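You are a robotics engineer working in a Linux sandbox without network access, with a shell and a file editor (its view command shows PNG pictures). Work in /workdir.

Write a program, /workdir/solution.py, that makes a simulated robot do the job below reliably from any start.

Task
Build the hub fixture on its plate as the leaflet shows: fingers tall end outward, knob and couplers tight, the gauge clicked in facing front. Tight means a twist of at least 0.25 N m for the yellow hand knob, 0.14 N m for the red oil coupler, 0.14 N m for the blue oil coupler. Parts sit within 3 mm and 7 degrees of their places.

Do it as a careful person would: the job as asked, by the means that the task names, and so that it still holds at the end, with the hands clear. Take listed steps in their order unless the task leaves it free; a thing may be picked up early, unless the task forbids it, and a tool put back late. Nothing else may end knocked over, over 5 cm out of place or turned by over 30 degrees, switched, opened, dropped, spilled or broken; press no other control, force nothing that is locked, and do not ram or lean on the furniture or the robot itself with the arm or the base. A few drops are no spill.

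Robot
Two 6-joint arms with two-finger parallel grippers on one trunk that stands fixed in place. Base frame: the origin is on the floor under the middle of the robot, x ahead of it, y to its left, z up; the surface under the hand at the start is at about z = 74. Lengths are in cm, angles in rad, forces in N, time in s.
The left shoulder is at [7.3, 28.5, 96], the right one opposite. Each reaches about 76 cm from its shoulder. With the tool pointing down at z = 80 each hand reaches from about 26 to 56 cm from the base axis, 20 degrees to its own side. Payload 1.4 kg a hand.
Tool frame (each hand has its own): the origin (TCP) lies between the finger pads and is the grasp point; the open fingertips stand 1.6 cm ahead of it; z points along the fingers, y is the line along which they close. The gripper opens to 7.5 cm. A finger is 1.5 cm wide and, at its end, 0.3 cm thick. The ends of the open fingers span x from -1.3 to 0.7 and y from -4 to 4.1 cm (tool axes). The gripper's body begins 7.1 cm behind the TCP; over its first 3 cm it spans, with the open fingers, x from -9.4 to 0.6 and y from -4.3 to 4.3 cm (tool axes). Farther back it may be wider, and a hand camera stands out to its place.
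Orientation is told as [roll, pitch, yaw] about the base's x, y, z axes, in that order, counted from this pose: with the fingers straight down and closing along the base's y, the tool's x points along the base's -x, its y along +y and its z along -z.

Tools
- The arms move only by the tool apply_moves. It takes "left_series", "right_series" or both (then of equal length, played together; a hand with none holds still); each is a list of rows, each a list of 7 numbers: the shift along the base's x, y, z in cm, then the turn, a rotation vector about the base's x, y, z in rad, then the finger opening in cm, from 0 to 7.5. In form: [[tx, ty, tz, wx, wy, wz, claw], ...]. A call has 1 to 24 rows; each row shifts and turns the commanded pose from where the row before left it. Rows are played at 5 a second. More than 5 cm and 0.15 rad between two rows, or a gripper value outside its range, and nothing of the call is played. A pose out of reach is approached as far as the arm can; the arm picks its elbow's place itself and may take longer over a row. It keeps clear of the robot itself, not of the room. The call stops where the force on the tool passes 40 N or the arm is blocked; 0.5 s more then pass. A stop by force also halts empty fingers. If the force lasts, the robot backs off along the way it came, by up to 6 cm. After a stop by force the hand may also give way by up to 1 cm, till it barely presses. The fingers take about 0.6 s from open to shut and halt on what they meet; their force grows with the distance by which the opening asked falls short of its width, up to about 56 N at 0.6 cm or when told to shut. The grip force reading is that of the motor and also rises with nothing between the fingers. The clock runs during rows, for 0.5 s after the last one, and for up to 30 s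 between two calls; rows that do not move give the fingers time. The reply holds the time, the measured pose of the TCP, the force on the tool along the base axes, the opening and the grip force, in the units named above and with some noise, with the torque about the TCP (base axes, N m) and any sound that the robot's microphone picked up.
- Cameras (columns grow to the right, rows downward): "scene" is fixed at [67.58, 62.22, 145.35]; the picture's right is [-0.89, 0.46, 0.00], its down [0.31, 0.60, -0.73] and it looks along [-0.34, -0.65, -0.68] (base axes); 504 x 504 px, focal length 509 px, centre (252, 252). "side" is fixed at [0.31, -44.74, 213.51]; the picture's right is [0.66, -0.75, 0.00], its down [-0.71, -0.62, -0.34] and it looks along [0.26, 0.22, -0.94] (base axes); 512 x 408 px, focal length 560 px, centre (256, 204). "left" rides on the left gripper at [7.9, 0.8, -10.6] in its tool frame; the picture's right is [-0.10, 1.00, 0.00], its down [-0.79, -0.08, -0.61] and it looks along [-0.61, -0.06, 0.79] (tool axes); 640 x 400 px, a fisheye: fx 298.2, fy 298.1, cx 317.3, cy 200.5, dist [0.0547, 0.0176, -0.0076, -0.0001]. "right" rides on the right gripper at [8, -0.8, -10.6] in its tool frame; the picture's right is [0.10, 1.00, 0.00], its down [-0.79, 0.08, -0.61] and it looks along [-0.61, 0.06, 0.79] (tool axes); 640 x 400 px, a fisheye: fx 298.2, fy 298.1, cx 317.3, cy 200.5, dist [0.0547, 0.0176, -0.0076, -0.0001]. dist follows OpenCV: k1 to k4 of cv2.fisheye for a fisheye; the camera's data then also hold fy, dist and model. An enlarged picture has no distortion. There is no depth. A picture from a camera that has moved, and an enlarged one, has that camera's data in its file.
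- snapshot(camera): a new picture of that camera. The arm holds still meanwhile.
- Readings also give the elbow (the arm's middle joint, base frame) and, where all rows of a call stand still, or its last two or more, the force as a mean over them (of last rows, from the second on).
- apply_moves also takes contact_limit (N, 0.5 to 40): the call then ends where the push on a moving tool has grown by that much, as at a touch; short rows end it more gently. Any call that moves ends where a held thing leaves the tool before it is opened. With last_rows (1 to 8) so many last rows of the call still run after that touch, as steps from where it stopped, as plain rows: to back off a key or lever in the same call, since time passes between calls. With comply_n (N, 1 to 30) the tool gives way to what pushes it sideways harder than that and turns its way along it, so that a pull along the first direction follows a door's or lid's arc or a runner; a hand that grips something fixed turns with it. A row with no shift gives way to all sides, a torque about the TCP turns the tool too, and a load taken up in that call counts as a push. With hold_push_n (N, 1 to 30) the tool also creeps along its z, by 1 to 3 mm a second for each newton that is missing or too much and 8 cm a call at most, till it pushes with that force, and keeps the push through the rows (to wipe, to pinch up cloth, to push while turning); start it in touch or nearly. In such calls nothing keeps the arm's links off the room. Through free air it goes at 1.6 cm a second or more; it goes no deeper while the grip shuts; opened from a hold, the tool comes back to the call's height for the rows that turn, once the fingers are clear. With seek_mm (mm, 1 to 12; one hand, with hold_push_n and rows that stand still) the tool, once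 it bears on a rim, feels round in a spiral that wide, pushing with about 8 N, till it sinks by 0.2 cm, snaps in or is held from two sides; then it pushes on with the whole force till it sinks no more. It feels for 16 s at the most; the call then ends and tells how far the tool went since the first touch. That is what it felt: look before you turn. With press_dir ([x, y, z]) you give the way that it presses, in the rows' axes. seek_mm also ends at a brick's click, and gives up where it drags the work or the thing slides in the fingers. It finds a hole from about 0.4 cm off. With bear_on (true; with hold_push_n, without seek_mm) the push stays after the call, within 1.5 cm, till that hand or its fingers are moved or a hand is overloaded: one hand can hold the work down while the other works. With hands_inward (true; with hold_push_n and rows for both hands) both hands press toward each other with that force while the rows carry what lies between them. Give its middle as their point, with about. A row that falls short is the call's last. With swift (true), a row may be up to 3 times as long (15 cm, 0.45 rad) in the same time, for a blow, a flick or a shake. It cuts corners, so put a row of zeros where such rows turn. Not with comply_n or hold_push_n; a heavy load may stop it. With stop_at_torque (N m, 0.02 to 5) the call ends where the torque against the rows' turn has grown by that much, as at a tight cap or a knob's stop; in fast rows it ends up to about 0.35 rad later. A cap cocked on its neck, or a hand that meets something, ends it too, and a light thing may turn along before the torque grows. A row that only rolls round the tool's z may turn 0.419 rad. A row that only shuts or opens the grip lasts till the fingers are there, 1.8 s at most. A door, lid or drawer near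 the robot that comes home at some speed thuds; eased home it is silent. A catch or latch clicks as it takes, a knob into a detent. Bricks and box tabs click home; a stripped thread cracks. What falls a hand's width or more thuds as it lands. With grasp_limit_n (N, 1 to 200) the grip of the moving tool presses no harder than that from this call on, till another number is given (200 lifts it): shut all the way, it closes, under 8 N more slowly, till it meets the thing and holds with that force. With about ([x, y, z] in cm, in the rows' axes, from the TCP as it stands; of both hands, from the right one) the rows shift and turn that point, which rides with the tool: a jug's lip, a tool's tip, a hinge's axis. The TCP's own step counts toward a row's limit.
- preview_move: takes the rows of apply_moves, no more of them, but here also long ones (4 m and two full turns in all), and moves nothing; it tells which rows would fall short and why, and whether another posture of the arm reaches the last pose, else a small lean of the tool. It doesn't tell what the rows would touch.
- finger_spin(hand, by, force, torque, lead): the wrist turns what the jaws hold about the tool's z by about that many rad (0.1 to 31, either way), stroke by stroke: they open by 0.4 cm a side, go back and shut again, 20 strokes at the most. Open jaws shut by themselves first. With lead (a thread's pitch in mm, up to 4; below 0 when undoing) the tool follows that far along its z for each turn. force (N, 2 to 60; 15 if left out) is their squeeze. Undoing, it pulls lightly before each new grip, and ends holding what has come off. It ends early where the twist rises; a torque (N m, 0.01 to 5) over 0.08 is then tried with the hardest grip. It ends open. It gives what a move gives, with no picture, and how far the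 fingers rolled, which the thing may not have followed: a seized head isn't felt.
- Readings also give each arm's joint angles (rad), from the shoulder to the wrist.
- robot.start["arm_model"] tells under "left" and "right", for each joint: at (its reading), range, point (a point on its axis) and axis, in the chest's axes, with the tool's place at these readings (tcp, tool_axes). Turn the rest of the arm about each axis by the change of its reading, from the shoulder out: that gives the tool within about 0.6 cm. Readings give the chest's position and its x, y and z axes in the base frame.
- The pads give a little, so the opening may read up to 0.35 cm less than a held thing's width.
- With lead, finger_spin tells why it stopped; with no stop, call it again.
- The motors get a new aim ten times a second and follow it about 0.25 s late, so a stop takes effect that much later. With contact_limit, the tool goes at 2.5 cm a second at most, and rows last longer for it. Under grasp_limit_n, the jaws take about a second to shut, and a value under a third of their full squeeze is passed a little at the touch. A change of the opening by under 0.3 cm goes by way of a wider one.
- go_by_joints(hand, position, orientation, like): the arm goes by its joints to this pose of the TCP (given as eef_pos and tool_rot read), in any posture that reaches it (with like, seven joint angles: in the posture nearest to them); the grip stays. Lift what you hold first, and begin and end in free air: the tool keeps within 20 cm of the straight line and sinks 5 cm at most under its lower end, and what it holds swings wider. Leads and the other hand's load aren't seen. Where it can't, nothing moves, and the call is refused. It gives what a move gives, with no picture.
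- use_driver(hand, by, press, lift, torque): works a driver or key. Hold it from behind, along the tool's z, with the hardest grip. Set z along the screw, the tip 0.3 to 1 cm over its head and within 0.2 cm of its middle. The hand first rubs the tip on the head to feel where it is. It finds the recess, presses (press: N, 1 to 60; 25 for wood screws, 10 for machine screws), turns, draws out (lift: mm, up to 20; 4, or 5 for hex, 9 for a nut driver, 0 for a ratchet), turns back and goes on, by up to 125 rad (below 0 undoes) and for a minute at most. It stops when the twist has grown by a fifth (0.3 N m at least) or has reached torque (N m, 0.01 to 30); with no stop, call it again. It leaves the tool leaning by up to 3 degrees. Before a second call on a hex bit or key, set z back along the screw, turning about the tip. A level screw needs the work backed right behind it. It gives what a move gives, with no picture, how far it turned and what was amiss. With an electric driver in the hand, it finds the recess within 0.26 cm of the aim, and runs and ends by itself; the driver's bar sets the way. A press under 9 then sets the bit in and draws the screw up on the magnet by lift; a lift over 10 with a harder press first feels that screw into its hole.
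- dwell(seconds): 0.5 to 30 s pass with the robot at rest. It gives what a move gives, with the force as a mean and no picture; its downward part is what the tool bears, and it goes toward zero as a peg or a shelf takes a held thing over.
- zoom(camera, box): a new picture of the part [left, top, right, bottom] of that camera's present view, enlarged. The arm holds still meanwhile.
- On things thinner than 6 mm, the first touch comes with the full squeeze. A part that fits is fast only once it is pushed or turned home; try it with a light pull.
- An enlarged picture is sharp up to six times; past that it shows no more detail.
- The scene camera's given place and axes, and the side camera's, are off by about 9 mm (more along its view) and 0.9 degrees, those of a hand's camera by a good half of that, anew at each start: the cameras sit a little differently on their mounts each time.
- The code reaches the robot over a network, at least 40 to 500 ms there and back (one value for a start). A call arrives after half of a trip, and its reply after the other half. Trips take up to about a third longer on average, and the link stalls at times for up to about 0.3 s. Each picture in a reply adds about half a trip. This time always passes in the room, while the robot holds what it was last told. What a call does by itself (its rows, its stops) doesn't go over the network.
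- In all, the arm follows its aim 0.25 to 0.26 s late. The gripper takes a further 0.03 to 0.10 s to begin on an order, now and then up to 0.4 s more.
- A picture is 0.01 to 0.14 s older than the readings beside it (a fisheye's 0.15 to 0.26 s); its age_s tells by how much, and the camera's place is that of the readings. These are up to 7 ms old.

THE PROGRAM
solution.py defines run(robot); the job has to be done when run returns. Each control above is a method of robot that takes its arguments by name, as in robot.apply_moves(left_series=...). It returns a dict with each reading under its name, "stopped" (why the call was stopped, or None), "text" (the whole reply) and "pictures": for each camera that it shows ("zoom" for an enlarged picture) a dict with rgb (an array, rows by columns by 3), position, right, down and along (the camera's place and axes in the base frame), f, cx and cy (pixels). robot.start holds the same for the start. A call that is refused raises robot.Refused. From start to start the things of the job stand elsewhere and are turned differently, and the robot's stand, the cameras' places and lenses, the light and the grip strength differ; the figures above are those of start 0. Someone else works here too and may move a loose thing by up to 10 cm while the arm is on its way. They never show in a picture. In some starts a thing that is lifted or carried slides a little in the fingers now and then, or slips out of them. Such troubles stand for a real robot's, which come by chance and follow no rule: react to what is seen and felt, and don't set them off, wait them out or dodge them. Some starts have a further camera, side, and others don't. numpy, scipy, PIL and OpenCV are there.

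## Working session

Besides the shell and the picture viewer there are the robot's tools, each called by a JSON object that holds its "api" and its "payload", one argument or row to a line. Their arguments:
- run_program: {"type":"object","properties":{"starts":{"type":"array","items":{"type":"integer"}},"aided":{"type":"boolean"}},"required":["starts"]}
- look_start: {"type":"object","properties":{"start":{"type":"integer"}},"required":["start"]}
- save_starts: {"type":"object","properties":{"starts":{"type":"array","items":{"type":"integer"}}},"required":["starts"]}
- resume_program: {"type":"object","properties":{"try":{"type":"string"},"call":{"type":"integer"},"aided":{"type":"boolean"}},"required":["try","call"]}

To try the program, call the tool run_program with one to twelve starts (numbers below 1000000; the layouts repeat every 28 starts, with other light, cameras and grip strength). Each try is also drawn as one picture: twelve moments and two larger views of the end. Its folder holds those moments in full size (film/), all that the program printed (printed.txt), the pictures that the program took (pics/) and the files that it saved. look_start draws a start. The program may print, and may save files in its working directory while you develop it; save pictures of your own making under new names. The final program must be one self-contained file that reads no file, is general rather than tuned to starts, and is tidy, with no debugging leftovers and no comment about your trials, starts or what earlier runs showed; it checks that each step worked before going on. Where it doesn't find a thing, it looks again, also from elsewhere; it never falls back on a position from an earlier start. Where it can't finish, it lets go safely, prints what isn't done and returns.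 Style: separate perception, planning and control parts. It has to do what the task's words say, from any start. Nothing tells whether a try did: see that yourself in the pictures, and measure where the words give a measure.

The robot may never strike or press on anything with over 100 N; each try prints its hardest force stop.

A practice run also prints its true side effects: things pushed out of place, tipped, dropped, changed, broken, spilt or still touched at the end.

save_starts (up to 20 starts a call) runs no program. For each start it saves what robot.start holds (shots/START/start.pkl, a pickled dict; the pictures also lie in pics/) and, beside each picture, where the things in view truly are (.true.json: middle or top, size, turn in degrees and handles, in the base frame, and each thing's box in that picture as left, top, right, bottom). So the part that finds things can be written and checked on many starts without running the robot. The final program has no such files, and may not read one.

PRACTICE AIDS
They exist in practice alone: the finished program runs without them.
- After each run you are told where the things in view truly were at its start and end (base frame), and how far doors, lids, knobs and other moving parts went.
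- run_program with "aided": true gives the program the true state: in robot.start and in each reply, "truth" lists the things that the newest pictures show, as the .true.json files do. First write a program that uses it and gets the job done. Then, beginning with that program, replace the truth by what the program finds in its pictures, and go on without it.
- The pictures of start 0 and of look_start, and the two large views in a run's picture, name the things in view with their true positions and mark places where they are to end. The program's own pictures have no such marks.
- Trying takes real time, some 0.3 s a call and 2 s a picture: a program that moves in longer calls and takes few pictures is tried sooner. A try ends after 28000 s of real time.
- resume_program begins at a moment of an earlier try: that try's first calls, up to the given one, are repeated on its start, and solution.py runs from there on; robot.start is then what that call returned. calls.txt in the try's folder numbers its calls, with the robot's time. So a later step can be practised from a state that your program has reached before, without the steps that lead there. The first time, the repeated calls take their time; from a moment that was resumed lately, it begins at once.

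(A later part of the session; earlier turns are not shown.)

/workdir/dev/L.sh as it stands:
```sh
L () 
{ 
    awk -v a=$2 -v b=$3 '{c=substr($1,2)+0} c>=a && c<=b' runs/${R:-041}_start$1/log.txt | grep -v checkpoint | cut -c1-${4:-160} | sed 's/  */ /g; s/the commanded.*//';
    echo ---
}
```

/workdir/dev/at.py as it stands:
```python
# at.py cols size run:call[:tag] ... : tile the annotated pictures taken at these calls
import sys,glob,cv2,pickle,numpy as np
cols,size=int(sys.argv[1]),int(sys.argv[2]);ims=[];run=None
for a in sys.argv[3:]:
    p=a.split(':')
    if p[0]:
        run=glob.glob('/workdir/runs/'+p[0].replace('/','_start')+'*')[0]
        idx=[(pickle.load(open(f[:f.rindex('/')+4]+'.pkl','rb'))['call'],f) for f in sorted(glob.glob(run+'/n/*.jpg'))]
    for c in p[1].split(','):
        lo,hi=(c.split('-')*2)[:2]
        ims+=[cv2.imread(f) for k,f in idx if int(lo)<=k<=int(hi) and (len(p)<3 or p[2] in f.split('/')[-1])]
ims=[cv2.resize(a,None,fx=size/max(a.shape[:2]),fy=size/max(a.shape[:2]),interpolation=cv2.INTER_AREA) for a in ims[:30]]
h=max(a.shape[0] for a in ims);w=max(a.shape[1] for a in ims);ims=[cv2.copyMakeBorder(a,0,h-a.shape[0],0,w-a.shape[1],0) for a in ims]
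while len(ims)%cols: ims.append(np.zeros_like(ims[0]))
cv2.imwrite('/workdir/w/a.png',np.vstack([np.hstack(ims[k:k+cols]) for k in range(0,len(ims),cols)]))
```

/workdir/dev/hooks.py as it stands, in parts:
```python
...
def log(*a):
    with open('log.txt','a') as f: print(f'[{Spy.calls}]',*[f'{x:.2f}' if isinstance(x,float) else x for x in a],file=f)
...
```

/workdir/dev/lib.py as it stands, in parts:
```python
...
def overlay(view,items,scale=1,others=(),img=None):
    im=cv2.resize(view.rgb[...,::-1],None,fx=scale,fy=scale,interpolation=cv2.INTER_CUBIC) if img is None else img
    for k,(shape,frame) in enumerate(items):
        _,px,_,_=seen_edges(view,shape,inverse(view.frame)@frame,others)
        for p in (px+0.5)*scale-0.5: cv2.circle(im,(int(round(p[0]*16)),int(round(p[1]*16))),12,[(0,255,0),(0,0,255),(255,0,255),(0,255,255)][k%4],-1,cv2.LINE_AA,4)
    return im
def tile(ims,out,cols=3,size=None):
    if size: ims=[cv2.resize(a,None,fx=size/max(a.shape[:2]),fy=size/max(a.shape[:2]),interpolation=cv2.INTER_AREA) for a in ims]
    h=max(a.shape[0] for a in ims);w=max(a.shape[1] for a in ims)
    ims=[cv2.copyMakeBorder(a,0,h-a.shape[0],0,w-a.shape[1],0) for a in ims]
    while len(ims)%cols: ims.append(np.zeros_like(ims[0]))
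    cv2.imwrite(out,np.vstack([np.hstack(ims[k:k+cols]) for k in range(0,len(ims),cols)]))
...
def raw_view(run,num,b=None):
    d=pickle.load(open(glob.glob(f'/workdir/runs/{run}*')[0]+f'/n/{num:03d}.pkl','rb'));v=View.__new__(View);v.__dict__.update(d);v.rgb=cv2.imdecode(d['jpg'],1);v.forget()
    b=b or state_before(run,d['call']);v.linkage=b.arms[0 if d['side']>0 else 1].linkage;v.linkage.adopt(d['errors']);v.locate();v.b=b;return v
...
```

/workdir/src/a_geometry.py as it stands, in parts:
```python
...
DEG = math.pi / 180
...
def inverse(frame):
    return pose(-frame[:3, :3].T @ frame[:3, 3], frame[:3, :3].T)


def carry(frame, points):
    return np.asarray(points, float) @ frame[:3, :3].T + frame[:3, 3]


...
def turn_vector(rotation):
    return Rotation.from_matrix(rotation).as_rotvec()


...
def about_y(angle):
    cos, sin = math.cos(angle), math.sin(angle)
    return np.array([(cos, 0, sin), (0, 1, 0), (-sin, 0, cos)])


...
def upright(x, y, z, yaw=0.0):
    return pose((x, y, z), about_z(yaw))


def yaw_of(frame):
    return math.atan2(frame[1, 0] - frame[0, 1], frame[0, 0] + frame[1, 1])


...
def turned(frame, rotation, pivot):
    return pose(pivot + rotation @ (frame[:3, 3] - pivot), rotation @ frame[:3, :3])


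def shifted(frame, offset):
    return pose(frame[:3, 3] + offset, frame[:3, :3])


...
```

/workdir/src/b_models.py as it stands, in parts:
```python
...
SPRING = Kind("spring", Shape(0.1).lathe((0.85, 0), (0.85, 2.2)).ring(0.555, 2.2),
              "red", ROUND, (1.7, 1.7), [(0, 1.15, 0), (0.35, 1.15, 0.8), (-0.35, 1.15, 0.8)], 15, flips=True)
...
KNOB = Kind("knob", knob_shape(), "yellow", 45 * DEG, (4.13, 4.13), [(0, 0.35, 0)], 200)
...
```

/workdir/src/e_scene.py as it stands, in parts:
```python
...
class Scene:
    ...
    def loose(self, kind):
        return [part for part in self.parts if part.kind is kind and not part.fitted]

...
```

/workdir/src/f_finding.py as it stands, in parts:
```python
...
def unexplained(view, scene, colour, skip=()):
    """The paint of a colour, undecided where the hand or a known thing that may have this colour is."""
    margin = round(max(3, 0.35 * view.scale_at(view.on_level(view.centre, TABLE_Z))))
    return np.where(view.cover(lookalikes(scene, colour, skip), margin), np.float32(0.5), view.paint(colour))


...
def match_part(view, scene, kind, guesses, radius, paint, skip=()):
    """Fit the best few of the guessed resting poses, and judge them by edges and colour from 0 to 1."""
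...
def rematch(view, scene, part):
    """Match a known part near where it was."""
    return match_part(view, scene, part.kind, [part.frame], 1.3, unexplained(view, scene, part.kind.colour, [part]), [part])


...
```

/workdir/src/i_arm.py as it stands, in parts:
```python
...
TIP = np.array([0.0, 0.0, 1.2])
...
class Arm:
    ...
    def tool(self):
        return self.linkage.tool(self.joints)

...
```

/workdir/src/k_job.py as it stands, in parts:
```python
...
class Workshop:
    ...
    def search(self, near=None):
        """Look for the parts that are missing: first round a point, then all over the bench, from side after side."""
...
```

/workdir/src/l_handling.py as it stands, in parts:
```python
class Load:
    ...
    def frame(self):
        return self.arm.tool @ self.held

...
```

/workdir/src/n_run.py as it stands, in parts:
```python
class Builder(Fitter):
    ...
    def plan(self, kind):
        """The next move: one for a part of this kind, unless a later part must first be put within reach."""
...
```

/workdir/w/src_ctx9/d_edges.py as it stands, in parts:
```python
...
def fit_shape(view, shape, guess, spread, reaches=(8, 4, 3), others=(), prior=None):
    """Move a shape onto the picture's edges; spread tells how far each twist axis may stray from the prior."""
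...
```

```bash
cd /workdir; python dev/sum.py 046; grep -h -B0 "touch" runs/046*/log.txt | cut -c1-200 | head -70
```

```text
046_start100  |80 dowR0:dv |97 dowR29:dv |117 bodR35:C |121 bodR35:ddv |141 finR8:ds*3v |167 finR8:dv |184 finR8:dv |204 finR0:ds*3v |231 finR24:dv |249 finR35>: |264 finR10:dv |282 finR29>: |298 finR24:dv |318 finR8h>: |333 finR24:dstdvvvvvvvvv |364 pinR16:dsv |383 pinR13hhh~111_>: |398 pinR53~3_>: |400 pinR49~7_>: |414 pinR16:dv |431 sprR16:dstdv |452 colR0:dddsv |475 conR0^:dstdv |496 knoR29:C |500 knoL27~43_>: <508 knob is not in hand as it sh> <511 while putting aside: knob is> |518 knoL0>: |532 knoR0:dscdcTv |629 redR0:dcTv |681 bluR0:dscTv |733 gauR8:ds (snap)sv
046_start103  |77 dowR35:dsv |95 dowL32:dsvvv |118 bodL42:C |122 bodL42:dsdv |145 finR40hh^~15:dsssv |166 finR40hh^~15: <173 a pose is out of right arm's> |184 finR40h^~15:dssvvvv <210 does not sit in its place> |210 finR42h>:C |214 finR40hh^~15:dssssv |236 finR38h^~15:dssv |256 finR50>: |273 finL29^~9:dsv |294 finR0>: |309 finR28^~3:dv |326 finR42>: |341 finL29:ds*5sv |382 finR8>: |398 finR24:dv |416 finR55>: |431 finR29:dvvvvvvvvv |459 pinL46:dsv |478 pinL35:dstdsv |500 sprL55:d <514  17 : held thing left tool> <636 missing ['spring']> <++733 no spring is to be found>
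046_start105  |81 sprL46>: |85 dowL38^:dv |103 dowR55>: |119 dowL24:dv |137 bodL35:ds*8v |192 finL35hh:ds*9vv |254 finR29>: |271 finL31^~12:dsssv |294 finR16>: |310 finL35h:dvv |331 finR24>: |346 finL12^~6:dv |367 finR8>: |382 finL31^~12:dsv |402 finR0>: |419 finL24:ds*4dv |459 finR32>: |475 finR35: |478 finR35h:dsv |496 finR42hh: |498 finR29>: |512 finL24:ds*4vvvvvvvvv |554 pinL42:dv |571 pinL24:dsv <589 no way is found to bring a s> |593 sprL42hh:dstdstd <617  10 : held thing left tool> <740 missing ['spring']> |758 sprL32:C <763 no way is found to bring a s> |801 sprL32: <806 spring is not where it was> |845 sprL32:C <851 no way is found to bring a s>
046_start106  |81 dowR0:dv |98 dowR16:dv |115 bodR0:ddv |135 finR0:dv |152 finR0:dv |169 finR0:dstdv |190 finR0:dstdsv |212 finR8:dstdv |234 finR0:dsv |254 finR24>: |271 finR24:dsv |291 finR24>: |305 finR24:dstdsvvvvvvvvv |338 pinR16:dv |355 pinR0^:C |359 pinR0^:dv |376 sprR0:dv |393 colR0:ddstdsdv |420 conR16^:dsv |439 knoL0>: |454 knoR0:dcTv |543 redR0:dcTv |596 bluR0:dcTv |647 gauR0:d (snap)sv
046_start89  |82 dowR24:dsv |100 dowL16:dsv |122 bodL32:ddv |142 finR0>: |159 finL35h:ds*6vv |206 finR35h:dsvv |228 finR0>: |243 finL35h:dsvv |264 finR0>: |279 finL20:dsv |300 finR0>: |315 finR32:dv |334 finR8>: |348 finL24:dstdsv |374 finR24>: |390 finR24:ds*4v |421 finR32h>: |436 finL24:dstdvvvvvvvvv |471 pinL38:dsv |491 pinR50>: |508 pinL24:dv |527 sprL35:dv |545 colL32:dddv |567 conL32^:dv |584 knoL32:dscTv |710 redR0:dscTv |762 bluR16:dcTv |814 gauR29:d (snap)sv
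046_start93  |77 dowR24:dv |95 dowR38:dv |112 bodL35>: |115 bodL35>: |129 bodR35:dsdsv |153 finR32h:dvv |173 finR32h:dsvv |193 finR30^~6:dsv |211 finR20^~12:ds*4v |242 finR35>: |257 finR20:dsv |276 finR50>: |292 finL35:dstdv |316 finR24h>: |319 finR32h>: |334 finR24:dsssv |356 finR16h>: <360 fingers do not get round fin> |361 finR32hh>: <368 fingers do not get round fin> |369 finR0X>: |384 finR24:dvvvvvvvvv |410 pinL55hh:dsv |429 pinR24:dsv |448 sprR29:dv |467 colL24>: |482 colR29: <487 collet is not where it was> |491 colR29:ddstdstddsv |522 conR29^:dsv |540 knoL0>: |555 knoR29:dscdcTv |685 redR8:dscTv |736 bluR29:dcTv |787 gauR32:ds (snap)sv
[155]   touch 0.82 17 off [-0.182 -0.192] [-0.431  0.217 -0.188] read [ 0.048 -0.076  0.729] held moves [-0.261 -0.024  0.319] seat moves [-0.031  0.092  0.036]
--
[159]   touch 0.00 0 off [-0.298  0.002] [-0.062  0.347 -0.161] read [-0.07   0.061  0.711] held moves [-0.255 -0.027  0.328] seat moves [-0.027  0.031  0.026]
--
[219]   touch 0.79 33 off [0.025 0.223] [-0.317  0.252  0.125] read [0.119 0.012 1.025] held moves [-0.098  0.196 -0.081] seat moves [-0.005 -0.016 -0.071]
--
[223]   touch 0.79 29 off [-0.094  0.237] [-0.315  0.233  0.193] read [0.002 0.019 1.033] held moves [-0.081  0.217 -0.093] seat moves [ 0.015 -0.001 -0.075]
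--
[348]   touch 0.95 60 off [0.103 0.166] [-0.298  0.374  0.143] read [0.244 0.032 0.765] held moves [-0.096  0.021  0.13 ] seat moves [ 0.045 -0.113 -0.118]
--
[445]   touch 0.81 95 off [-0.192 -0.03 ] [-0.4   -0.108  0.029] read [-0.085  0.025  6.731] held moves [-0.086  0.013  0.135] seat moves [ 0.021  0.069 -0.128]
--
[489]   touch 0.96 171 off [-0.151  0.239] [ 0.216 -0.371  0.35 ] read [-0.115  0.142  4.553] held moves [-0.02   0.088  0.015] seat moves [ 0.016 -0.01  -0.132]
--
[357]   touch 0.93 58 off [ 0.099 -0.078] [-0.324  1.083  0.566] read [ 0.206 -0.129  0.969] held moves [-0.162  0.169  0.067] seat moves [-0.056  0.118  0.015]
--
[361]   touch 0.98 58 off [ 0.131 -0.178] [-0.227  0.475  0.362] read [ 0.092 -0.119  1.037] held moves [ 0.025 -0.072 -0.031] seat moves [-0.014 -0.014 -0.005]
--
[365]   touch 0.98 58 off [ 0.162 -0.138] [-0.286  0.465  0.043] read [ 0.126 -0.157  0.998] held moves [0.034 0.021 0.03 ] seat moves [-0.002  0.002  0.015]
--
[369]   touch 0.97 58 off [ 0.064 -0.066] [-0.23   0.414  0.023] read [ 0.109 -0.096  1.   ] held moves [-0.01   0.02   0.015] seat moves [ 0.036 -0.01   0.   ]
--
[492]   touch 0.91 45 off [ 0.093 -0.101] [ 0.559 -1.261  0.063] read [ 0.46  -0.16   0.717] held moves [-0.155  0.306  0.093] seat moves [ 0.212  0.248 -0.093]
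--
[156]   touch 0.65 704 off [-0.297  0.105] [ 0.666  0.28  -0.307] read [-0.162  0.104  9.26 ] held moves [-0.146  0.007  0.054] seat moves [-0.011  0.006 -0.052]
--
[164]   touch 0.42 707 off [ 0.398 -0.263] [1.288 0.743 0.117] read [-0.102  0.014  1.941] held moves [ 0.446 -0.299 -0.44 ] seat moves [-0.053 -0.022 -0.071]
--
[168]   touch 0.75 694 off [-0.013  0.021] [-0.55  0.59  0.09] read [-0.076  0.013  1.548] held moves [ 0.015 -0.011 -0.062] seat moves [-0.049 -0.019 -0.058]
--
[172]   touch 0.55 701 off [-0.429 -0.004] [ 0.928  1.101 -1.279] read [-0.017 -0.026  1.332] held moves [-0.393  0.036  0.151] seat moves [ 0.019  0.015 -0.039]
--
[176]   touch 0.75 693 off [ 0.009 -0.031] [ 0.714  1.024 -0.062] read [-0.014 -0.021  1.558] held moves [ 0.07   0.01  -0.011] seat moves [ 0.047  0.02  -0.03 ]
--
[206]   touch 0.94 17 off [-0.286 -0.045] [ 0.039 -0.615 -0.291] read [-0.02   0.167  0.831] held moves [-0.218  0.064  0.142] seat moves [ 0.048  0.276 -0.07 ]
--
[210]   touch 0.89 19 off [-0.371  0.039] [ 0.393 -0.322 -0.329] read [-0.108  0.288  0.785] held moves [-0.219  0.033  0.193] seat moves [ 0.044  0.282 -0.055]
--
[214]   touch 1.00 16 off [-0.419 -0.122] [ 0.712 -0.239 -0.468] read [-0.113  0.154  0.792] held moves [-0.25   0.002  0.166] seat moves [ 0.057  0.278 -0.071]
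--
[218]   touch 1.00 13 off [-0.261 -0.183] [ 0.21  -0.595 -0.417] read [0.15  0.142 0.769] held moves [-0.349 -0.038  0.23 ] seat moves [ 0.063  0.287 -0.043]
--
[227]   touch 1.00 16 off [-0.38  -0.117] [ 0.667 -0.302 -0.288] read [-0.138  0.19   0.754] held moves [-0.245  0.004  0.162] seat moves [-0.004  0.311 -0.115]
--
[231]   touch 0.94 17 off [-0.183 -0.127] [ 0.148 -0.546  0.073] read [0.048 0.135 0.778] held moves [-0.232  0.034  0.152] seat moves [-0.001  0.296 -0.111]
--
[235]   touch 0.94 17 off [-0.368 -0.036] [ 0.286 -0.325 -0.306] read [-0.097  0.225  0.734] held moves [-0.272  0.047  0.179] seat moves [-0.001  0.308 -0.121]
--
[239]   touch 0.00 0 off [-0.228 -0.167] [ 0.383 -0.718  0.205] read [0.057 0.121 0.743] held moves [-0.3    0.009  0.196] seat moves [-0.016  0.297 -0.104]
--
[436]   touch 0.94 51 off [-0.204  0.188] [-0.419  0.326 -0.176] read [-0.051  0.042  0.922] held moves [-0.18   0.187  0.078] seat moves [-0.028  0.041 -0.017]
--
[440]   touch 0.83 58 off [-0.222  0.262] [-0.359  0.162 -0.102] read [ 0.029 -0.016  0.624] held moves [-0.257  0.262  0.42 ] seat moves [-0.006 -0.016  0.035]
--
[444]   touch 0.93 42 off [ 0.1   -0.128] [-0.327 -0.697 -0.008] read [-0.192  0.138  1.061] held moves [ 0.311 -0.29  -0.087] seat moves [ 0.019 -0.023 -0.042]
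--
[448]   touch 0.98 44 off [ 0.091 -0.046] [-0.005  0.132 -0.112] read [ 0.134 -0.029  0.957] held moves [-0.043  0.023  0.057] seat moves [ 0.001  0.041 -0.004]
--
[529]   touch 0.98 42 off [-0.169 -0.183] [-0.159  0.879  0.084] read [ 0.003 -0.105  0.995] held moves [-0.127 -0.038  0.003] seat moves [ 0.044  0.04  -0.03 ]
--
[533]   touch 0.98 44 off [-0.008  0.027] [-0.51   0.988  0.1  ] read [ 0.092 -0.043  0.999] held moves [-0.142  0.022  0.053] seat moves [-0.042 -0.048  0.021]
--
[537]   touch 1.00 44 off [ 0.147 -0.058] [-0.625  1.076  0.282] read [ 0.148 -0.036  1.007] held moves [ 0.002 -0.021  0.013] seat moves [ 0.003  0.001 -0.013]
--
[610]   touch 0.49 135 off [ 0.027 -0.097] [-0.126 -0.916  0.079] read [0.444 0.037 6.856] held moves [-0.363  0.094  0.073] seat moves [ 0.054  0.228 -0.08 ]
--
[614]   touch 0.50 107 off [ 0.362 -0.076] [ 0.097 -0.465  0.268] read [0.281 0.152 6.837] held moves [ 0.147 -0.03   0.088] seat moves [ 0.066  0.199 -0.088]
--
[183]   touch 0.85 13 off [-0.261  0.243] [-0.021 -0.269  0.079] read [-0.094  0.023  0.659] held moves [-0.203  0.185  0.299] seat moves [-0.036 -0.034 -0.046]
--
```

```bash
cd /workdir/w; cat > r3.py <<'E'
import re,glob,numpy as np
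rows=[]
for run in sorted(glob.glob('/workdir/runs/046*')):
    L=open(run+'/log.txt').read().split('\n');first=False
    for i,l in enumerate(L):
        m=re.search(r'== plan (\D+) ([\d.]+) (\w)\w+ .* tilt ([\d.]+)',l)
        if m: plan=m
        m=re.search(r'dab ([\d.]+) hover \[(.*?)\] end \[(.*?)\] bias \[(.*?)\]',l)
        if m:
            rim=float(m[1]);h,e,b=(np.array(m[k].split(),float) for k in (2,3,4))
            if not b.any(): rows.append((run[-3:],plan[1][:4],plan[3],*h[:2],h[2]-rim,*e[:2],e[2]-rim,'stir' in L[i+1]))
for run in sorted({r[0] for r in rows}):
    for side in 'rl':
        r=np.array([x[3:] for x in rows if x[0]==run and x[2]==side],float)
        if len(r): print(run,side,len(r),'mean',r.mean(0).round(2),'sd',r.std(0).round(2))
r=np.array([x[3:] for x in rows],float);h=np.hypot(r[:,0],r[:,1])
for lo,hi in ((0,.05),(.05,.1),(.1,.15),(.15,.25),(.25,2)):
    k=(h>=lo)&(h<hi);print(lo,hi,k.sum(),'needs stir',r[k,6].mean().round(2))
E
python r3.py
```

```text
100 r 24 mean [ 0.04  0.03  0.31  0.05  0.01 -0.45  0.42] sd [0.1  0.09 0.13 0.13 0.08 0.32 0.49]
103 r 8 mean [ 0.07 -0.02  0.28  0.14 -0.   -0.43  0.62] sd [0.07 0.11 0.22 0.16 0.1  0.26 0.48]
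103 l 9 mean [ 0.12 -0.04  0.46  0.21 -0.17 -0.24  0.78] sd [0.09 0.06 0.1  0.08 0.1  0.21 0.42]
105 r 1 mean [ 0.09 -0.18  0.45  0.17  0.04 -0.36  1.  ] sd [0. 0. 0. 0. 0. 0. 0.]
105 l 19 mean [ 0.09 -0.02  0.53  0.17 -0.1  -0.23  0.68] sd [0.19 0.1  0.4  0.17 0.12 0.36 0.46]
106 r 23 mean [ 0.04  0.01  0.32  0.04  0.02 -0.43  0.35] sd [0.08 0.1  0.12 0.14 0.08 0.29 0.48]
t89 r 7 mean [ 0.06 -0.01  0.39  0.08  0.05 -0.33  0.57] sd [0.07 0.06 0.18 0.15 0.11 0.29 0.49]
t89 l 17 mean [ 0.05  0.    0.29  0.12 -0.1  -0.4   0.53] sd [0.1  0.11 0.19 0.14 0.11 0.35 0.5 ]
t93 r 22 mean [ 0.03  0.    0.35  0.1   0.06 -0.35  0.64] sd [0.1  0.08 0.21 0.17 0.11 0.3  0.48]
t93 l 2 mean [-0.11  0.    0.15  0.12 -0.26 -0.14  1.  ] sd [0.03 0.1  0.17 0.1  0.11 0.05 0.  ]
0 0.05 15 needs stir 0.47
0.05 0.1 30 needs stir 0.5
0.1 0.15 42 needs stir 0.45
0.15 0.25 34 needs stir 0.62
0.25 2 11 needs stir 1.0
```

```bash
cd /workdir; for r in runs/03[5-9]* runs/04[0-6]*; do [ -f $r/log.txt ] || continue; awk -v r=${r#runs/} '/== plan/{p=$4" "$5" t"$9;n=""} /gripped/{n="g"} /held [0-9]/{n=n"h"} / dab/{n=n"d"} / stir/{n=n"s"} /left the tool|not in the hand as/{print r,$1,p,n,substr($0,index($0,$2),70)}' $r/log.txt | grep -v "stopped:\|while putt"; done | cut -c1-150; echo; for r in runs/04[1-6]*; do echo ${r#runs/} $(tail -1 $r/printed.txt | cut -c1-80); done
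```

```text
037_start32 [185] body 0.77 t29.00 gh !! stopped in row 19 (left hand): the held thing left the tool; the co
037_start37 [289] finger 2.47 t49.01 gh !! stopped in row 9 (right hand): the held thing left the tool; the co
037_start41 [158] finger 3.29 t39.00 ghh !! the finger is not in the hand as it should be
037_start41 [179] finger 3.46 t39.00 ghh !! the finger is not in the hand as it should be
037_start41 [197] finger 3.61 t39.00 gh !! the finger is not in the hand as it should be
037_start41 [229] finger 3.29 t39.00 ghh !! the finger is not in the hand as it should be
037_start41 [262] finger 3.22 t39.00 ghhdsdsdsdsh !! the finger is not in the hand as it should be
037_start41 [308] finger 3.62 t39.00 ghhdsdsdsdshdsdsdsdsh !! the finger is not in the hand as it should be
037_start41 [414] finger 3.33 t39.00 ghhdsdsdsdsh !! the finger is not in the hand as it should be
037_start41 [435] finger 3.66 t39.00 ghh !! the finger is not in the hand as it should be
037_start41 [455] finger 3.26 t39.00 ghh !! the finger is not in the hand as it should be
037_start41 [501] finger 3.26 t39.00 ghhdsdsdsdshdsdsdsdsh !! the finger is not in the hand as it should be
037_start41 [522] finger 3.66 t39.00 ghh !! the finger is not in the hand as it should be
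037_start41 [542] finger 3.26 t39.00 ghh !! the finger is not in the hand as it should be
037_start41 [562] finger 3.26 t39.00 ghh !! the finger is not in the hand as it should be
037_start44 [186] finger 0.48 t8.00 gh !! stopped in row 7 (right hand): the held thing left the tool; the co
037_start44 [258] finger 1.77 t29.00 g !! stopped in row 5 (right hand): the held thing left the tool; the co
037_start47 [127] body 2.57 t44.00 gh !! stopped in row 8 (left hand): the held thing left the tool; the com
037_start47 [167] finger 5.72 t49.00 ghh !! the finger is not in the hand as it should be
037_start47 [200] finger 5.73 t49.00 ghhdsdsdsdsh !! the finger is not in the hand as it should be
037_start47 [235] finger 5.87 t44.00 ghhdsdsdsdsh !! the finger is not in the hand as it should be
037_start47 [253] finger 5.98 t44.00 gh !! the finger is not in the hand as it should be
037_start47 [270] finger 5.84 t49.00 ghh !! the finger is not in the hand as it should be
037_start47 [291] finger 5.98 t44.00 ghh !! the finger is not in the hand as it should be
037_start47 [312] finger 6.42 t49.00 ghh !! the finger is not in the hand as it should be
037_start47 [344] finger 5.57 t49.00 ghhdsdsdsdsh !! the finger is not in the hand as it should be
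037_start47 [389] finger 5.57 t49.00 ghhdsdsdsdshdsdsdsdsh !! the finger is not in the hand as it should be
037_start47 [406] finger 5.76 t44.00 g !! stopped in row 5 (right hand): the held thing left the tool; the co
037_start47 [423] finger 5.66 t49.00 ghh !! the finger is not in the hand as it should be
037_start47 [445] finger 5.82 t44.00 ghh !! the finger is not in the hand as it should be
037_start47 [478] finger 6.47 t49.00 ghhdsdsdsdsh !! the finger is not in the hand as it should be
037_start47 [513] finger 5.60 t49.00 ghh !! the finger is not in the hand as it should be
037_start47 [533] finger 5.56 t49.00 ghh !! the finger is not in the hand as it should be
037_start47 [557] finger 5.76 t49.00 ghh !! the finger is not in the hand as it should be
037_start47 [591] finger 5.89 t44.00 ghhdsdsdsdsh !! the finger is not in the hand as it should be
037_start47 [670] finger 5.60 t49.00 ghh !! the finger is not in the hand as it should be
037_start47 [734] finger 6.43 t49.00 ghhdsdsdsdsh !! the finger is not in the hand as it should be
037_start47 [770] finger 5.60 t49.00 ghh !! the finger is not in the hand as it should be
037_start47 [805] finger 5.60 t49.00 ghh !! the finger is not in the hand as it should be
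037_start47 [839] finger 5.60 t49.00 ghh !! the finger is not in the hand as it should be
037_start53 [146] finger 1.73 t34.00 ghh !! the finger is not in the hand as it should be
037_start53 [167] finger 1.75 t34.00 ghh !! the finger is not in the hand as it should be
037_start53 [188] finger 1.75 t34.00 ghh !! the finger is not in the hand as it should be
037_start53 [227] finger 1.86 t34.00 ghh !! the finger is not in the hand as it should be
037_start53 [248] finger 1.86 t29.00 ghh !! the finger is not in the hand as it should be
037_start53 [270] finger 1.87 t34.00 ghh !! the finger is not in the hand as it should be
037_start53 [291] finger 1.89 t29.00 ghh !! the finger is not in the hand as it should be
037_start53 [312] finger 2.04 t29.00 ghh !! the finger is not in the hand as it should be
037_start53 [371] finger 3.57 t29.14 ghh !! the finger is not in the hand as it should be
037_start53 [392] finger 4.05 t29.14 ghh !! the finger is not in the hand as it should be
037_start53 [413] finger 3.86 t34.12 ghh !! the finger is not in the hand as it should be
037_start53 [434] finger 4.05 t29.14 ghh !! the finger is not in the hand as it should be
037_start53 [455] finger 4.10 t29.14 ghh !! the finger is not in the hand as it should be
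037_start53 [476] finger 4.18 t29.14 ghh !! the finger is not in the hand as it should be
037_start53 [497] finger 4.23 t29.14 ghh !! the finger is not in the hand as it should be
037_start53 [536] finger 4.47 t34.12 ghh !! the finger is not in the hand as it should be
037_start53 [557] finger 4.50 t34.12 ghh !! the finger is not in the hand as it should be
037_start54 [202] finger 1.11 t39.02 gh !! the finger is not in the hand as it should be
041_start33 [131] body 0.78 t32.00 gh !! stopped in row 9 (left hand): the held thing left the tool; the com
041_start60 [144] finger 2.18 t0.00 gh !! stopped in row 15 (right hand): the held thing left the tool; the c
041_start81 [208] finger 2.56 t38.00 gh !! stopped in row 8 (right hand): the held thing left the tool; the co
041_start81 [593] pin 7.12 t4.30 g !! stopped in row 5 (right hand): the held thing left the tool; the co
044_start90 [326] pin 1.10 t16.00 gh !! stopped in row 8 (right hand): the held thing left the tool; the co
044_start97 [213] finger 5.07 t35.00 g !! stopped in row 6 (left hand): the held thing left the tool; the com
044_start97 [225] finger 4.27 t35.00 g !! stopped in row 6 (left hand): the held thing left the tool; the com
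044_start97 [611] collet 0.77 t32.00 gh !! stopped in row 9 (left hand): the held thing left the tool; the com
046_start100 [508] knob 1.73 t26.79 gh !! the knob is not in the hand as it should be
046_start103 [514] spring 3.27 t55.00 ghhd !! stopped in row 17 (left hand): the held thing left the tool; the co
046_start105 [617] spring 10.04 t42.00 ghhdsdsd !! stopped in row 10 (left hand): the held thing left the tool; the co

041_start33 the fixture is built
041_start49 not done: 1 x spring, 1 x collet, 1 x cone, 1 x knob, 1 x red coupler, 1 x blue
041_start50 the fixture is built
041_start57 the fixture is built
041_start60 the fixture is built
041_start62 not done: 1 x dowel, 1 x body, 8 x finger, 2 x pin, 1 x spring, 1 x collet, 1 x
041_start63 the fixture is built
041_start65 the fixture is built
041_start69 not done: 1 x pin, 1 x spring, 1 x collet, 1 x cone, 1 x knob, 1 x red coupler,
041_start72 not done: 1 x knob, 1 x red coupler, 1 x blue coupler, 1 x gauge
041_start75 the fixture is built
041_start81 the fixture is built
042_start62 30 -21.7 0 0 [0.29 0.41 2.24 0.49 1.57 0.29] every row is in reach
043_start62
044_start61 the fixture is built
044_start77 not done: 6 x finger, 2 x pin, 1 x spring, 1 x collet, 1 x cone, 1 x knob, 1 x r
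044_start90 the fixture is built
044_start97 the fixture is built
045_start61 AttributeError: 'NoneType' object has no attribute 'arm'
046_start100 the fixture is built
046_start103 not done: 1 x spring, 1 x collet, 1 x cone, 1 x knob, 1 x red coupler, 1 x blue
046_start105 not done: 1 x spring, 1 x collet, 1 x cone, 1 x knob, 1 x red coupler, 1 x blue
046_start106 the fixture is built
046_start89 the fixture is built
046_start93 the fixture is built
```

```bash
cd /workdir/w; cat > r4.py <<'E'
exec(open('/workdir/dev/lib.py').read())
ims=[]
for n in (214,215,218,220):
    v=raw_view('046_start105',n);fr=v.frames[0];tool=v.linkage.tool(v.joints);held=inverse(tool)@fr
    print(n,held[:3,3],carry(held,(0,0,2.2)))
    best=None
    for sw in np.arange(-1.0,1.01,0.15):
        fits=[]
        for dx,dz in itertools.product((-.3,0,.3),(-.3,0,.3)):
            g=shifted(tool@turned(held,about_y(sw),TIP),(dx,0,dz))
            fits.append(fit_shape(v,SPRING.shape,g,[0.3,0.3,0.3,.05,.05,.05]))
        f=max(fits,key=lambda f:f.support);h=inverse(tool)@f.frame
        print('  ',round(sw,2),round(f.support,2),f.count,h[:3,3]-held[:3,3],turn_vector(h[:3,:3]@held[:3,:3].T)/DEG)
        if best is None or f.support>best.support: best=f
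    ims.append(overlay(v,[(SPRING.shape,best.frame)],1.5))
tile(ims,'a.png',2,700)
E
timeout 300 python r4.py
```

```text
214 [ 1.942 -0.131  2.727] [ 0.438 -0.12   1.122]
   -1.0 0.52 151 [-1.845 -0.019  0.916] [  2.207 -58.281  -0.569]
   -0.85 0.56 152 [-1.693 -0.005  1.487] [  0.658 -49.827  -0.238]
   -0.7 0.55 154 [-1.225  0.001  1.34 ] [  0.782 -39.878  -0.351]
   -0.55 0.58 151 [-0.892 -0.005  1.22 ] [  1.683 -30.193  -0.863]
   -0.4 0.53 149 [-0.717 -0.086  1.075] [  0.308 -21.763  -0.162]
   -0.25 0.5 147 [-0.363 -0.068  0.449] [  1.36  -12.197  -0.977]
   -0.1 0.52 148 [-0.201 -0.077  0.278] [ 0.963 -5.372 -0.818]
   0.05 0.53 140 [ 0.04  -0.098 -0.015] [ 3.43   3.431 -3.349]
   0.2 0.53 147 [0.351 0.113 0.038] [-0.824 11.041  0.938]
   0.35 0.46 89 [ 0.502  0.106 -0.482] [ 0.067 19.666 -0.089]
   0.5 0.42 112 [ 0.543  0.082 -0.688] [ 0.512 29.915 -0.766]
   0.65 0.52 112 [ 0.605  0.159 -1.068] [-0.685 36.754  1.263]
   0.8 0.5 110 [ 0.58   0.203 -1.939] [-0.467 46.966  1.127]
   0.95 0.46 102 [ 0.145  0.111 -2.259] [-0.663 54.433  1.846]
215 [1.843 0.004 2.717] [0.311 0.019 1.139]
   -1.0 0.73 147 [-1.661  0.042  0.68 ] [ -0.634 -57.166   0.175]
   -0.85 0.74 150 [-1.323 -0.01   0.729] [  0.606 -48.793  -0.222]
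   -0.7 0.8 148 [-1.062 -0.056  1.065] [  1.602 -39.139  -0.705]
   -0.55 0.93 149 [-0.831 -0.071  0.95 ] [  2.021 -33.228  -1.105]
   -0.4 0.8 132 [-0.837 -0.08   1.199] [  2.445 -22.252  -1.61 ]
   -0.25 0.74 123 [-0.718 -0.068  0.866] [  1.872 -14.828  -1.449]
   -0.1 0.69 123 [-0.55  -0.063  0.747] [ 1.451 -5.56  -1.288]
   0.05 0.62 134 [ 0.128 -0.005  0.457] [0.002 3.769 0.031]
   0.2 0.67 132 [ 0.386  0.    -0.014] [ 0.536 13.089 -0.604]
   0.35 0.62 85 [ 0.54   0.026 -0.235] [-0.065 19.91   0.091]
   0.5 0.58 101 [ 0.279  0.07  -1.167] [-0.468 29.074  0.755]
   0.65 0.6 98 [ 0.24   0.07  -1.158] [-0.74  37.618  1.452]
   0.8 0.55 102 [ 0.512  0.106 -1.655] [-0.714 46.049  1.705]
   0.95 0.57 101 [ 0.431  0.101 -1.659] [-0.787 55.473  2.365]
218 [1.928 0.025 2.442] [0.397 0.037 0.863]
   -1.0 0.79 153 [-1.489 -0.055  1.082] [  1.251 -56.334  -0.34 ]
   -0.85 0.83 151 [-1.311 -0.055  1.239] [  1.164 -47.663  -0.418]
   -0.7 0.8 150 [-1.31  -0.055  1.314] [  1.115 -46.116  -0.555]
   -0.55 0.73 155 [-0.595  0.     1.035] [  0.026 -32.818  -0.03 ]
   -0.4 0.64 121 [-0.915 -0.034  0.688] [  0.394 -22.192  -0.239]
   -0.25 0.63 133 [-0.428  0.039  0.626] [ -1.441 -12.402   1.112]
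   -0.1 0.63 127 [-0.276  0.011  0.495] [-0.326 -5.431  0.273]
   0.05 0.54 117 [-0.457  0.031 -0.073] [-0.793  2.821  0.807]
   0.2 0.61 85 [-0.127  0.069 -0.457] [-1.584 12.203  1.888]
   0.35 0.63 95 [-0.158 -0.009 -0.591] [ 0.594 19.685 -0.83 ]
   0.5 0.64 98 [ 0.098  0.062 -0.702] [-0.848 28.596  1.38 ]
   0.65 0.62 99 [ 0.227  0.082 -0.817] [-1.052 34.2    1.939]
   0.8 0.56 111 [ 0.778 -0.11  -1.813] [ 0.138 46.885 -0.309]
   0.95 0.54 97 [ 0.102 -0.103 -2.34 ] [-0.761 54.249  2.246]
220 [1.552 0.044 2.793] [0.018 0.054 1.216]
   -1.0 0.67 84 [-2.094 -0.013  0.567] [ -0.139 -57.741   0.036]
   -0.85 0.68 101 [-1.663  0.07   0.551] [ -1.728 -49.048   0.626]
   -0.7 0.68 116 [-1.068 -0.049  0.31 ] [  0.518 -38.513  -0.222]
   -0.55 0.65 116 [-0.872 -0.059  0.357] [  0.903 -31.173  -0.488]
   -0.4 0.67 113 [-0.881 -0.065  0.551] [  0.824 -24.704  -0.534]
   -0.25 0.67 109 [-0.742 -0.047  0.203] [ -0.522 -14.545   0.391]
   -0.1 0.61 112 [-0.639 -0.049  0.229] [-0.451 -5.926  0.395]
   0.05 0.61 126 [0.223 0.006 0.075] [-0.481  1.191  0.475]
   0.2 0.63 124 [ 0.324  0.007 -0.06 ] [-0.333 11.634  0.394]
   0.35 0.67 90 [ 0.062  0.014 -0.624] [-0.487 21.972  0.712]
   0.5 0.64 90 [ 0.131 -0.024 -0.799] [ 0.236 28.057 -0.408]
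   0.65 0.59 104 [ 0.842 -0.02  -0.826] [-0.059 37.89   0.112]
   0.8 0.62 100 [ 0.651  0.065 -1.151] [-1.114 44.672  2.628]
   0.95 0.62 104 [ 0.819  0.011 -1.554] [-0.315 52.316  0.895]
```

View /workdir/w/a.png

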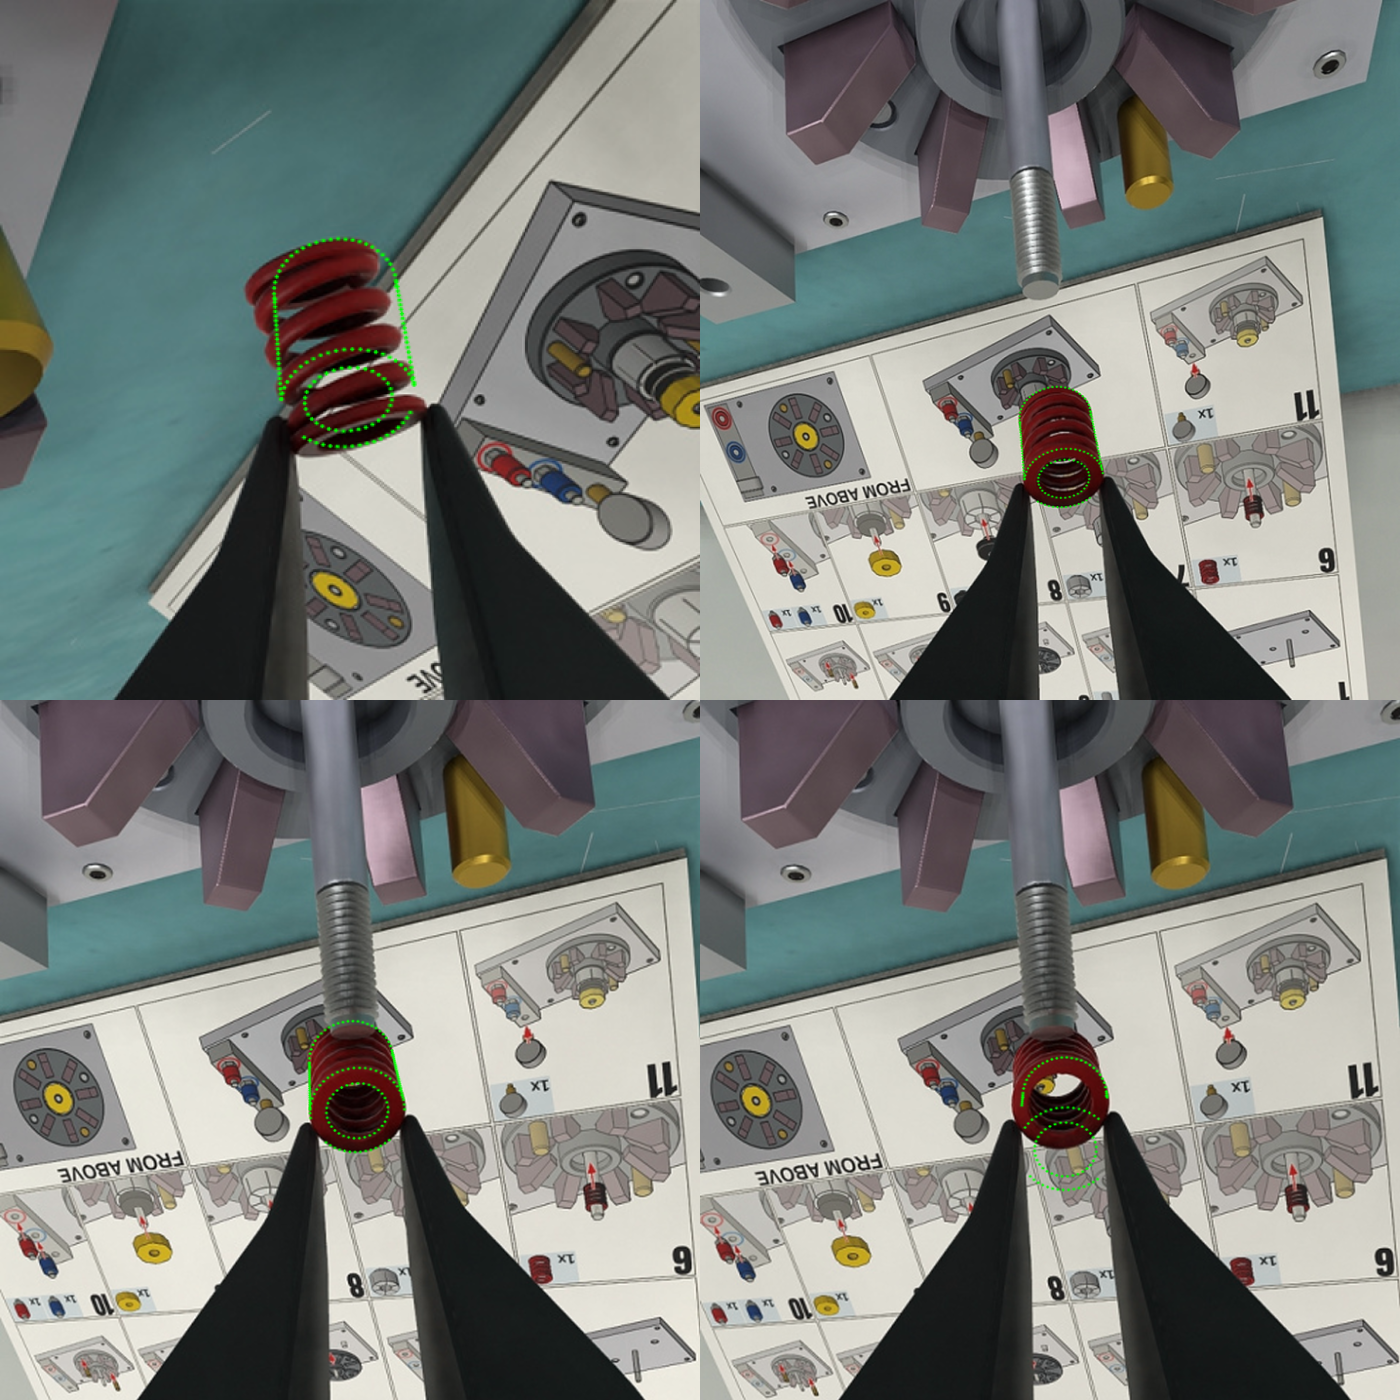

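```bash
cd /workdir; source dev/L.sh; R=046; L 100 496 535 200; python dev/at.py 4 420 046/100:497-535:refind 046/100:497-535:confirm 046/100:497-512:held 046/100:512-519:scan
```

```text
[496] base 0.75 1586 [ 0.04 -0.071 -0.02 -0.001 0.008 -0. ]
[496] seated cone 0.90 139 [ 0.032 -0.034 0.042 0.006 0.002 0. ] 1.00
[496] == plan knob 0.79 right 5.93 tilt 29.00 0 up 0.00 roll 0.00 direct [35.094 18.711 74.033] 0.01
[498] other 0.47139502 0.6283626 89.99
[500] other 0.5443662 0.63313955 89.99
[500] confirm knob 0.63313955 [-0.559 -1.323 1.955 -0.644 1.473 0.644]
[500] == plan knob 1.73 left 5.93 tilt 26.79 0.00 up 0.00 roll 43.20 relay [34.767 17.312 75.989] 89.99
[505] at grasp [-0.028 -0.035 -0.009] [-0.296 0.211 0.279]
[506] gripped knob 3.99 56.00
[508] held 0.26 103 101 [-0.021 0.002 0.009] [ 0.006 -0.019 -0.02 ] 3.99
[508] !! the knob is not in the hand as it should be
[511] held 0.21 103 101 [-0.024 0.001 0.017] [ 0.001 -0.036 0.01 ] 3.99
[511] !! while putting aside: the knob is not in the hand as it should be
[518] missing []
[518] == plan knob 0.71 left 5.93 tilt 0.00 0 up 0.00 roll 0.00 relay [45.939 19.117 74.005] 0.01
[520] refind knob 0.94623655 [ 0.002 -0.315 -0.038 0.001 0. -0.002]
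[522] at grasp [ 0.112 -0.059 0.027] [-0.114 -0.09 0.166]
[523] gripped knob 4.00 55.80
[525] held 0.99 146 146 [ 0.092 -0.036 -0.219] [-0.067 -0.438 0.083] 4.00
[528] held 0.95 137 137 [-0.008 0.007 0.003] [-0.01 0.371 0.075] 4.00
[529] set down [ 0.063 -0.036 -0.014] [-0.2, 0.1, 4.8]
[532] == plan knob 0.32 right 5.93 tilt 0.00 0 up 0.00 roll 0.00 direct [32.565 -0.943 74. ] 0.00
[535] refind knob 0.7926497 [0.066 0.344 0.034 0. 0. 0.001]
---
```

View /workdir/w/a.png

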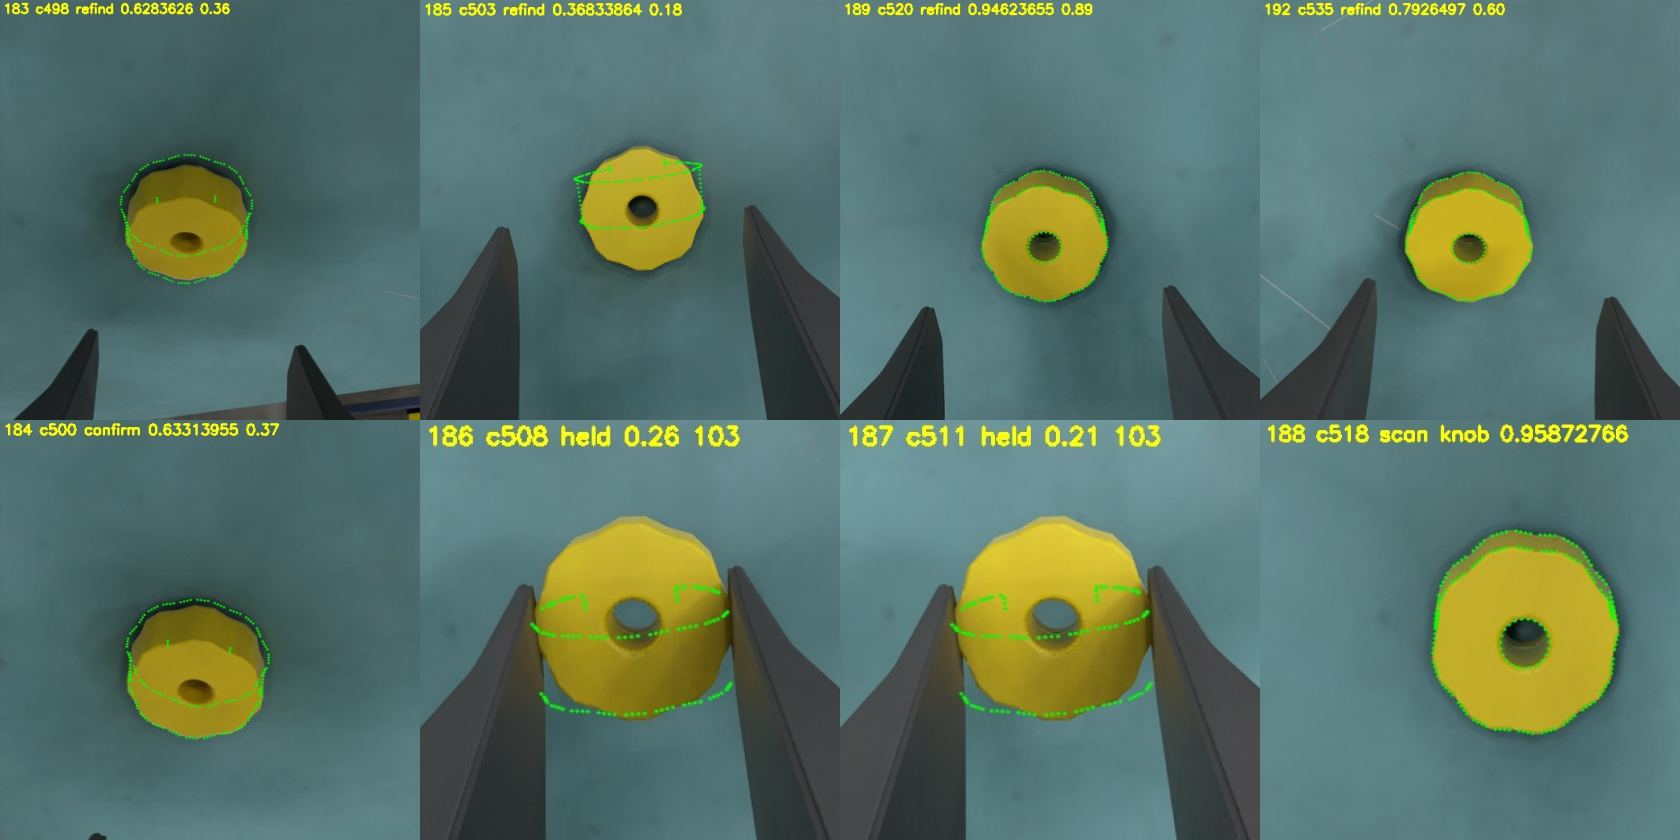

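```bash
cd /workdir/w; cat > r5.py <<'E'
exec(open('/workdir/dev/lib.py').read())
log=lambda *a:None
ims=[]
for n in (183,184):
    v=raw_view('046_start100',n);sc=v.b.scene;p=sc.loose(KNOB)[0]
    m=rematch(v,sc,p);print(m.score,m.support,(m.frame-p.frame)[:3,3],v.frame[:3,3])
    ims.append(overlay(v,[(KNOB.shape,m.frame)],1.5))
    paint=unexplained(v,sc,'yellow',[p])
    ims.append(cv2.resize(np.dstack([(paint*255).astype(np.uint8)]*3),None,fx=1.5,fy=1.5))
    for yaw in range(0,45,9):
        m=match_part(v,sc,KNOB,[p.frame@upright(0,0,0,yaw*DEG)],1.3,paint,[p]);print('  ',yaw,round(m.score,2),round(m.support,2),(m.frame-p.frame)[:3,3],yaw_of(inverse(p.frame)@m.frame)/DEG)
    f=fit_shape(v,KNOB.shape,m.frame,[.5,.5,.5,.02,.02,.3],(12,8,4,3));print(f.support,(f.frame-p.frame)[:3,3])
    ims.append(overlay(v,[(KNOB.shape,f.frame)],1.5))
tile(ims,'a.png',3,560)
E
timeout 300 python r5.py
```

```text
0.47024357 0.43915343915343913 [0.955 0.409 0.011] [28.943  8.247 86.515]
   0 0.47 0.44 [0.955 0.409 0.011] 0.19945815925953198
   9 0.47 0.43 [0.953 0.406 0.011] 1.4726003108334464
   18 0.49 0.39 [0.976 0.5   0.011] 20.829675012058562
   27 0.48 0.39 [0.976 0.498 0.013] 25.284797417102855
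   36 0.44 0.36 [0.933 0.459 0.012] 37.539593639149004
0.8201058201058201 [0.697 0.073 0.505]
0.5461469 0.43915343915343913 [0.921 0.453 0.005] [27.163  5.653 90.47 ]
   0 0.55 0.44 [0.921 0.453 0.005] 0.4819104723969868
   9 0.53 0.41 [0.915 0.447 0.007] 1.3784560805734507
   18 0.57 0.45 [0.929 0.539 0.007] 20.266970887547185
   27 0.57 0.43 [0.932 0.541 0.008] 26.04717188341123
   36 0.5 0.39 [0.908 0.452 0.006] 44.375719146324116
0.8253968253968254 [0.632 0.082 0.559]
```

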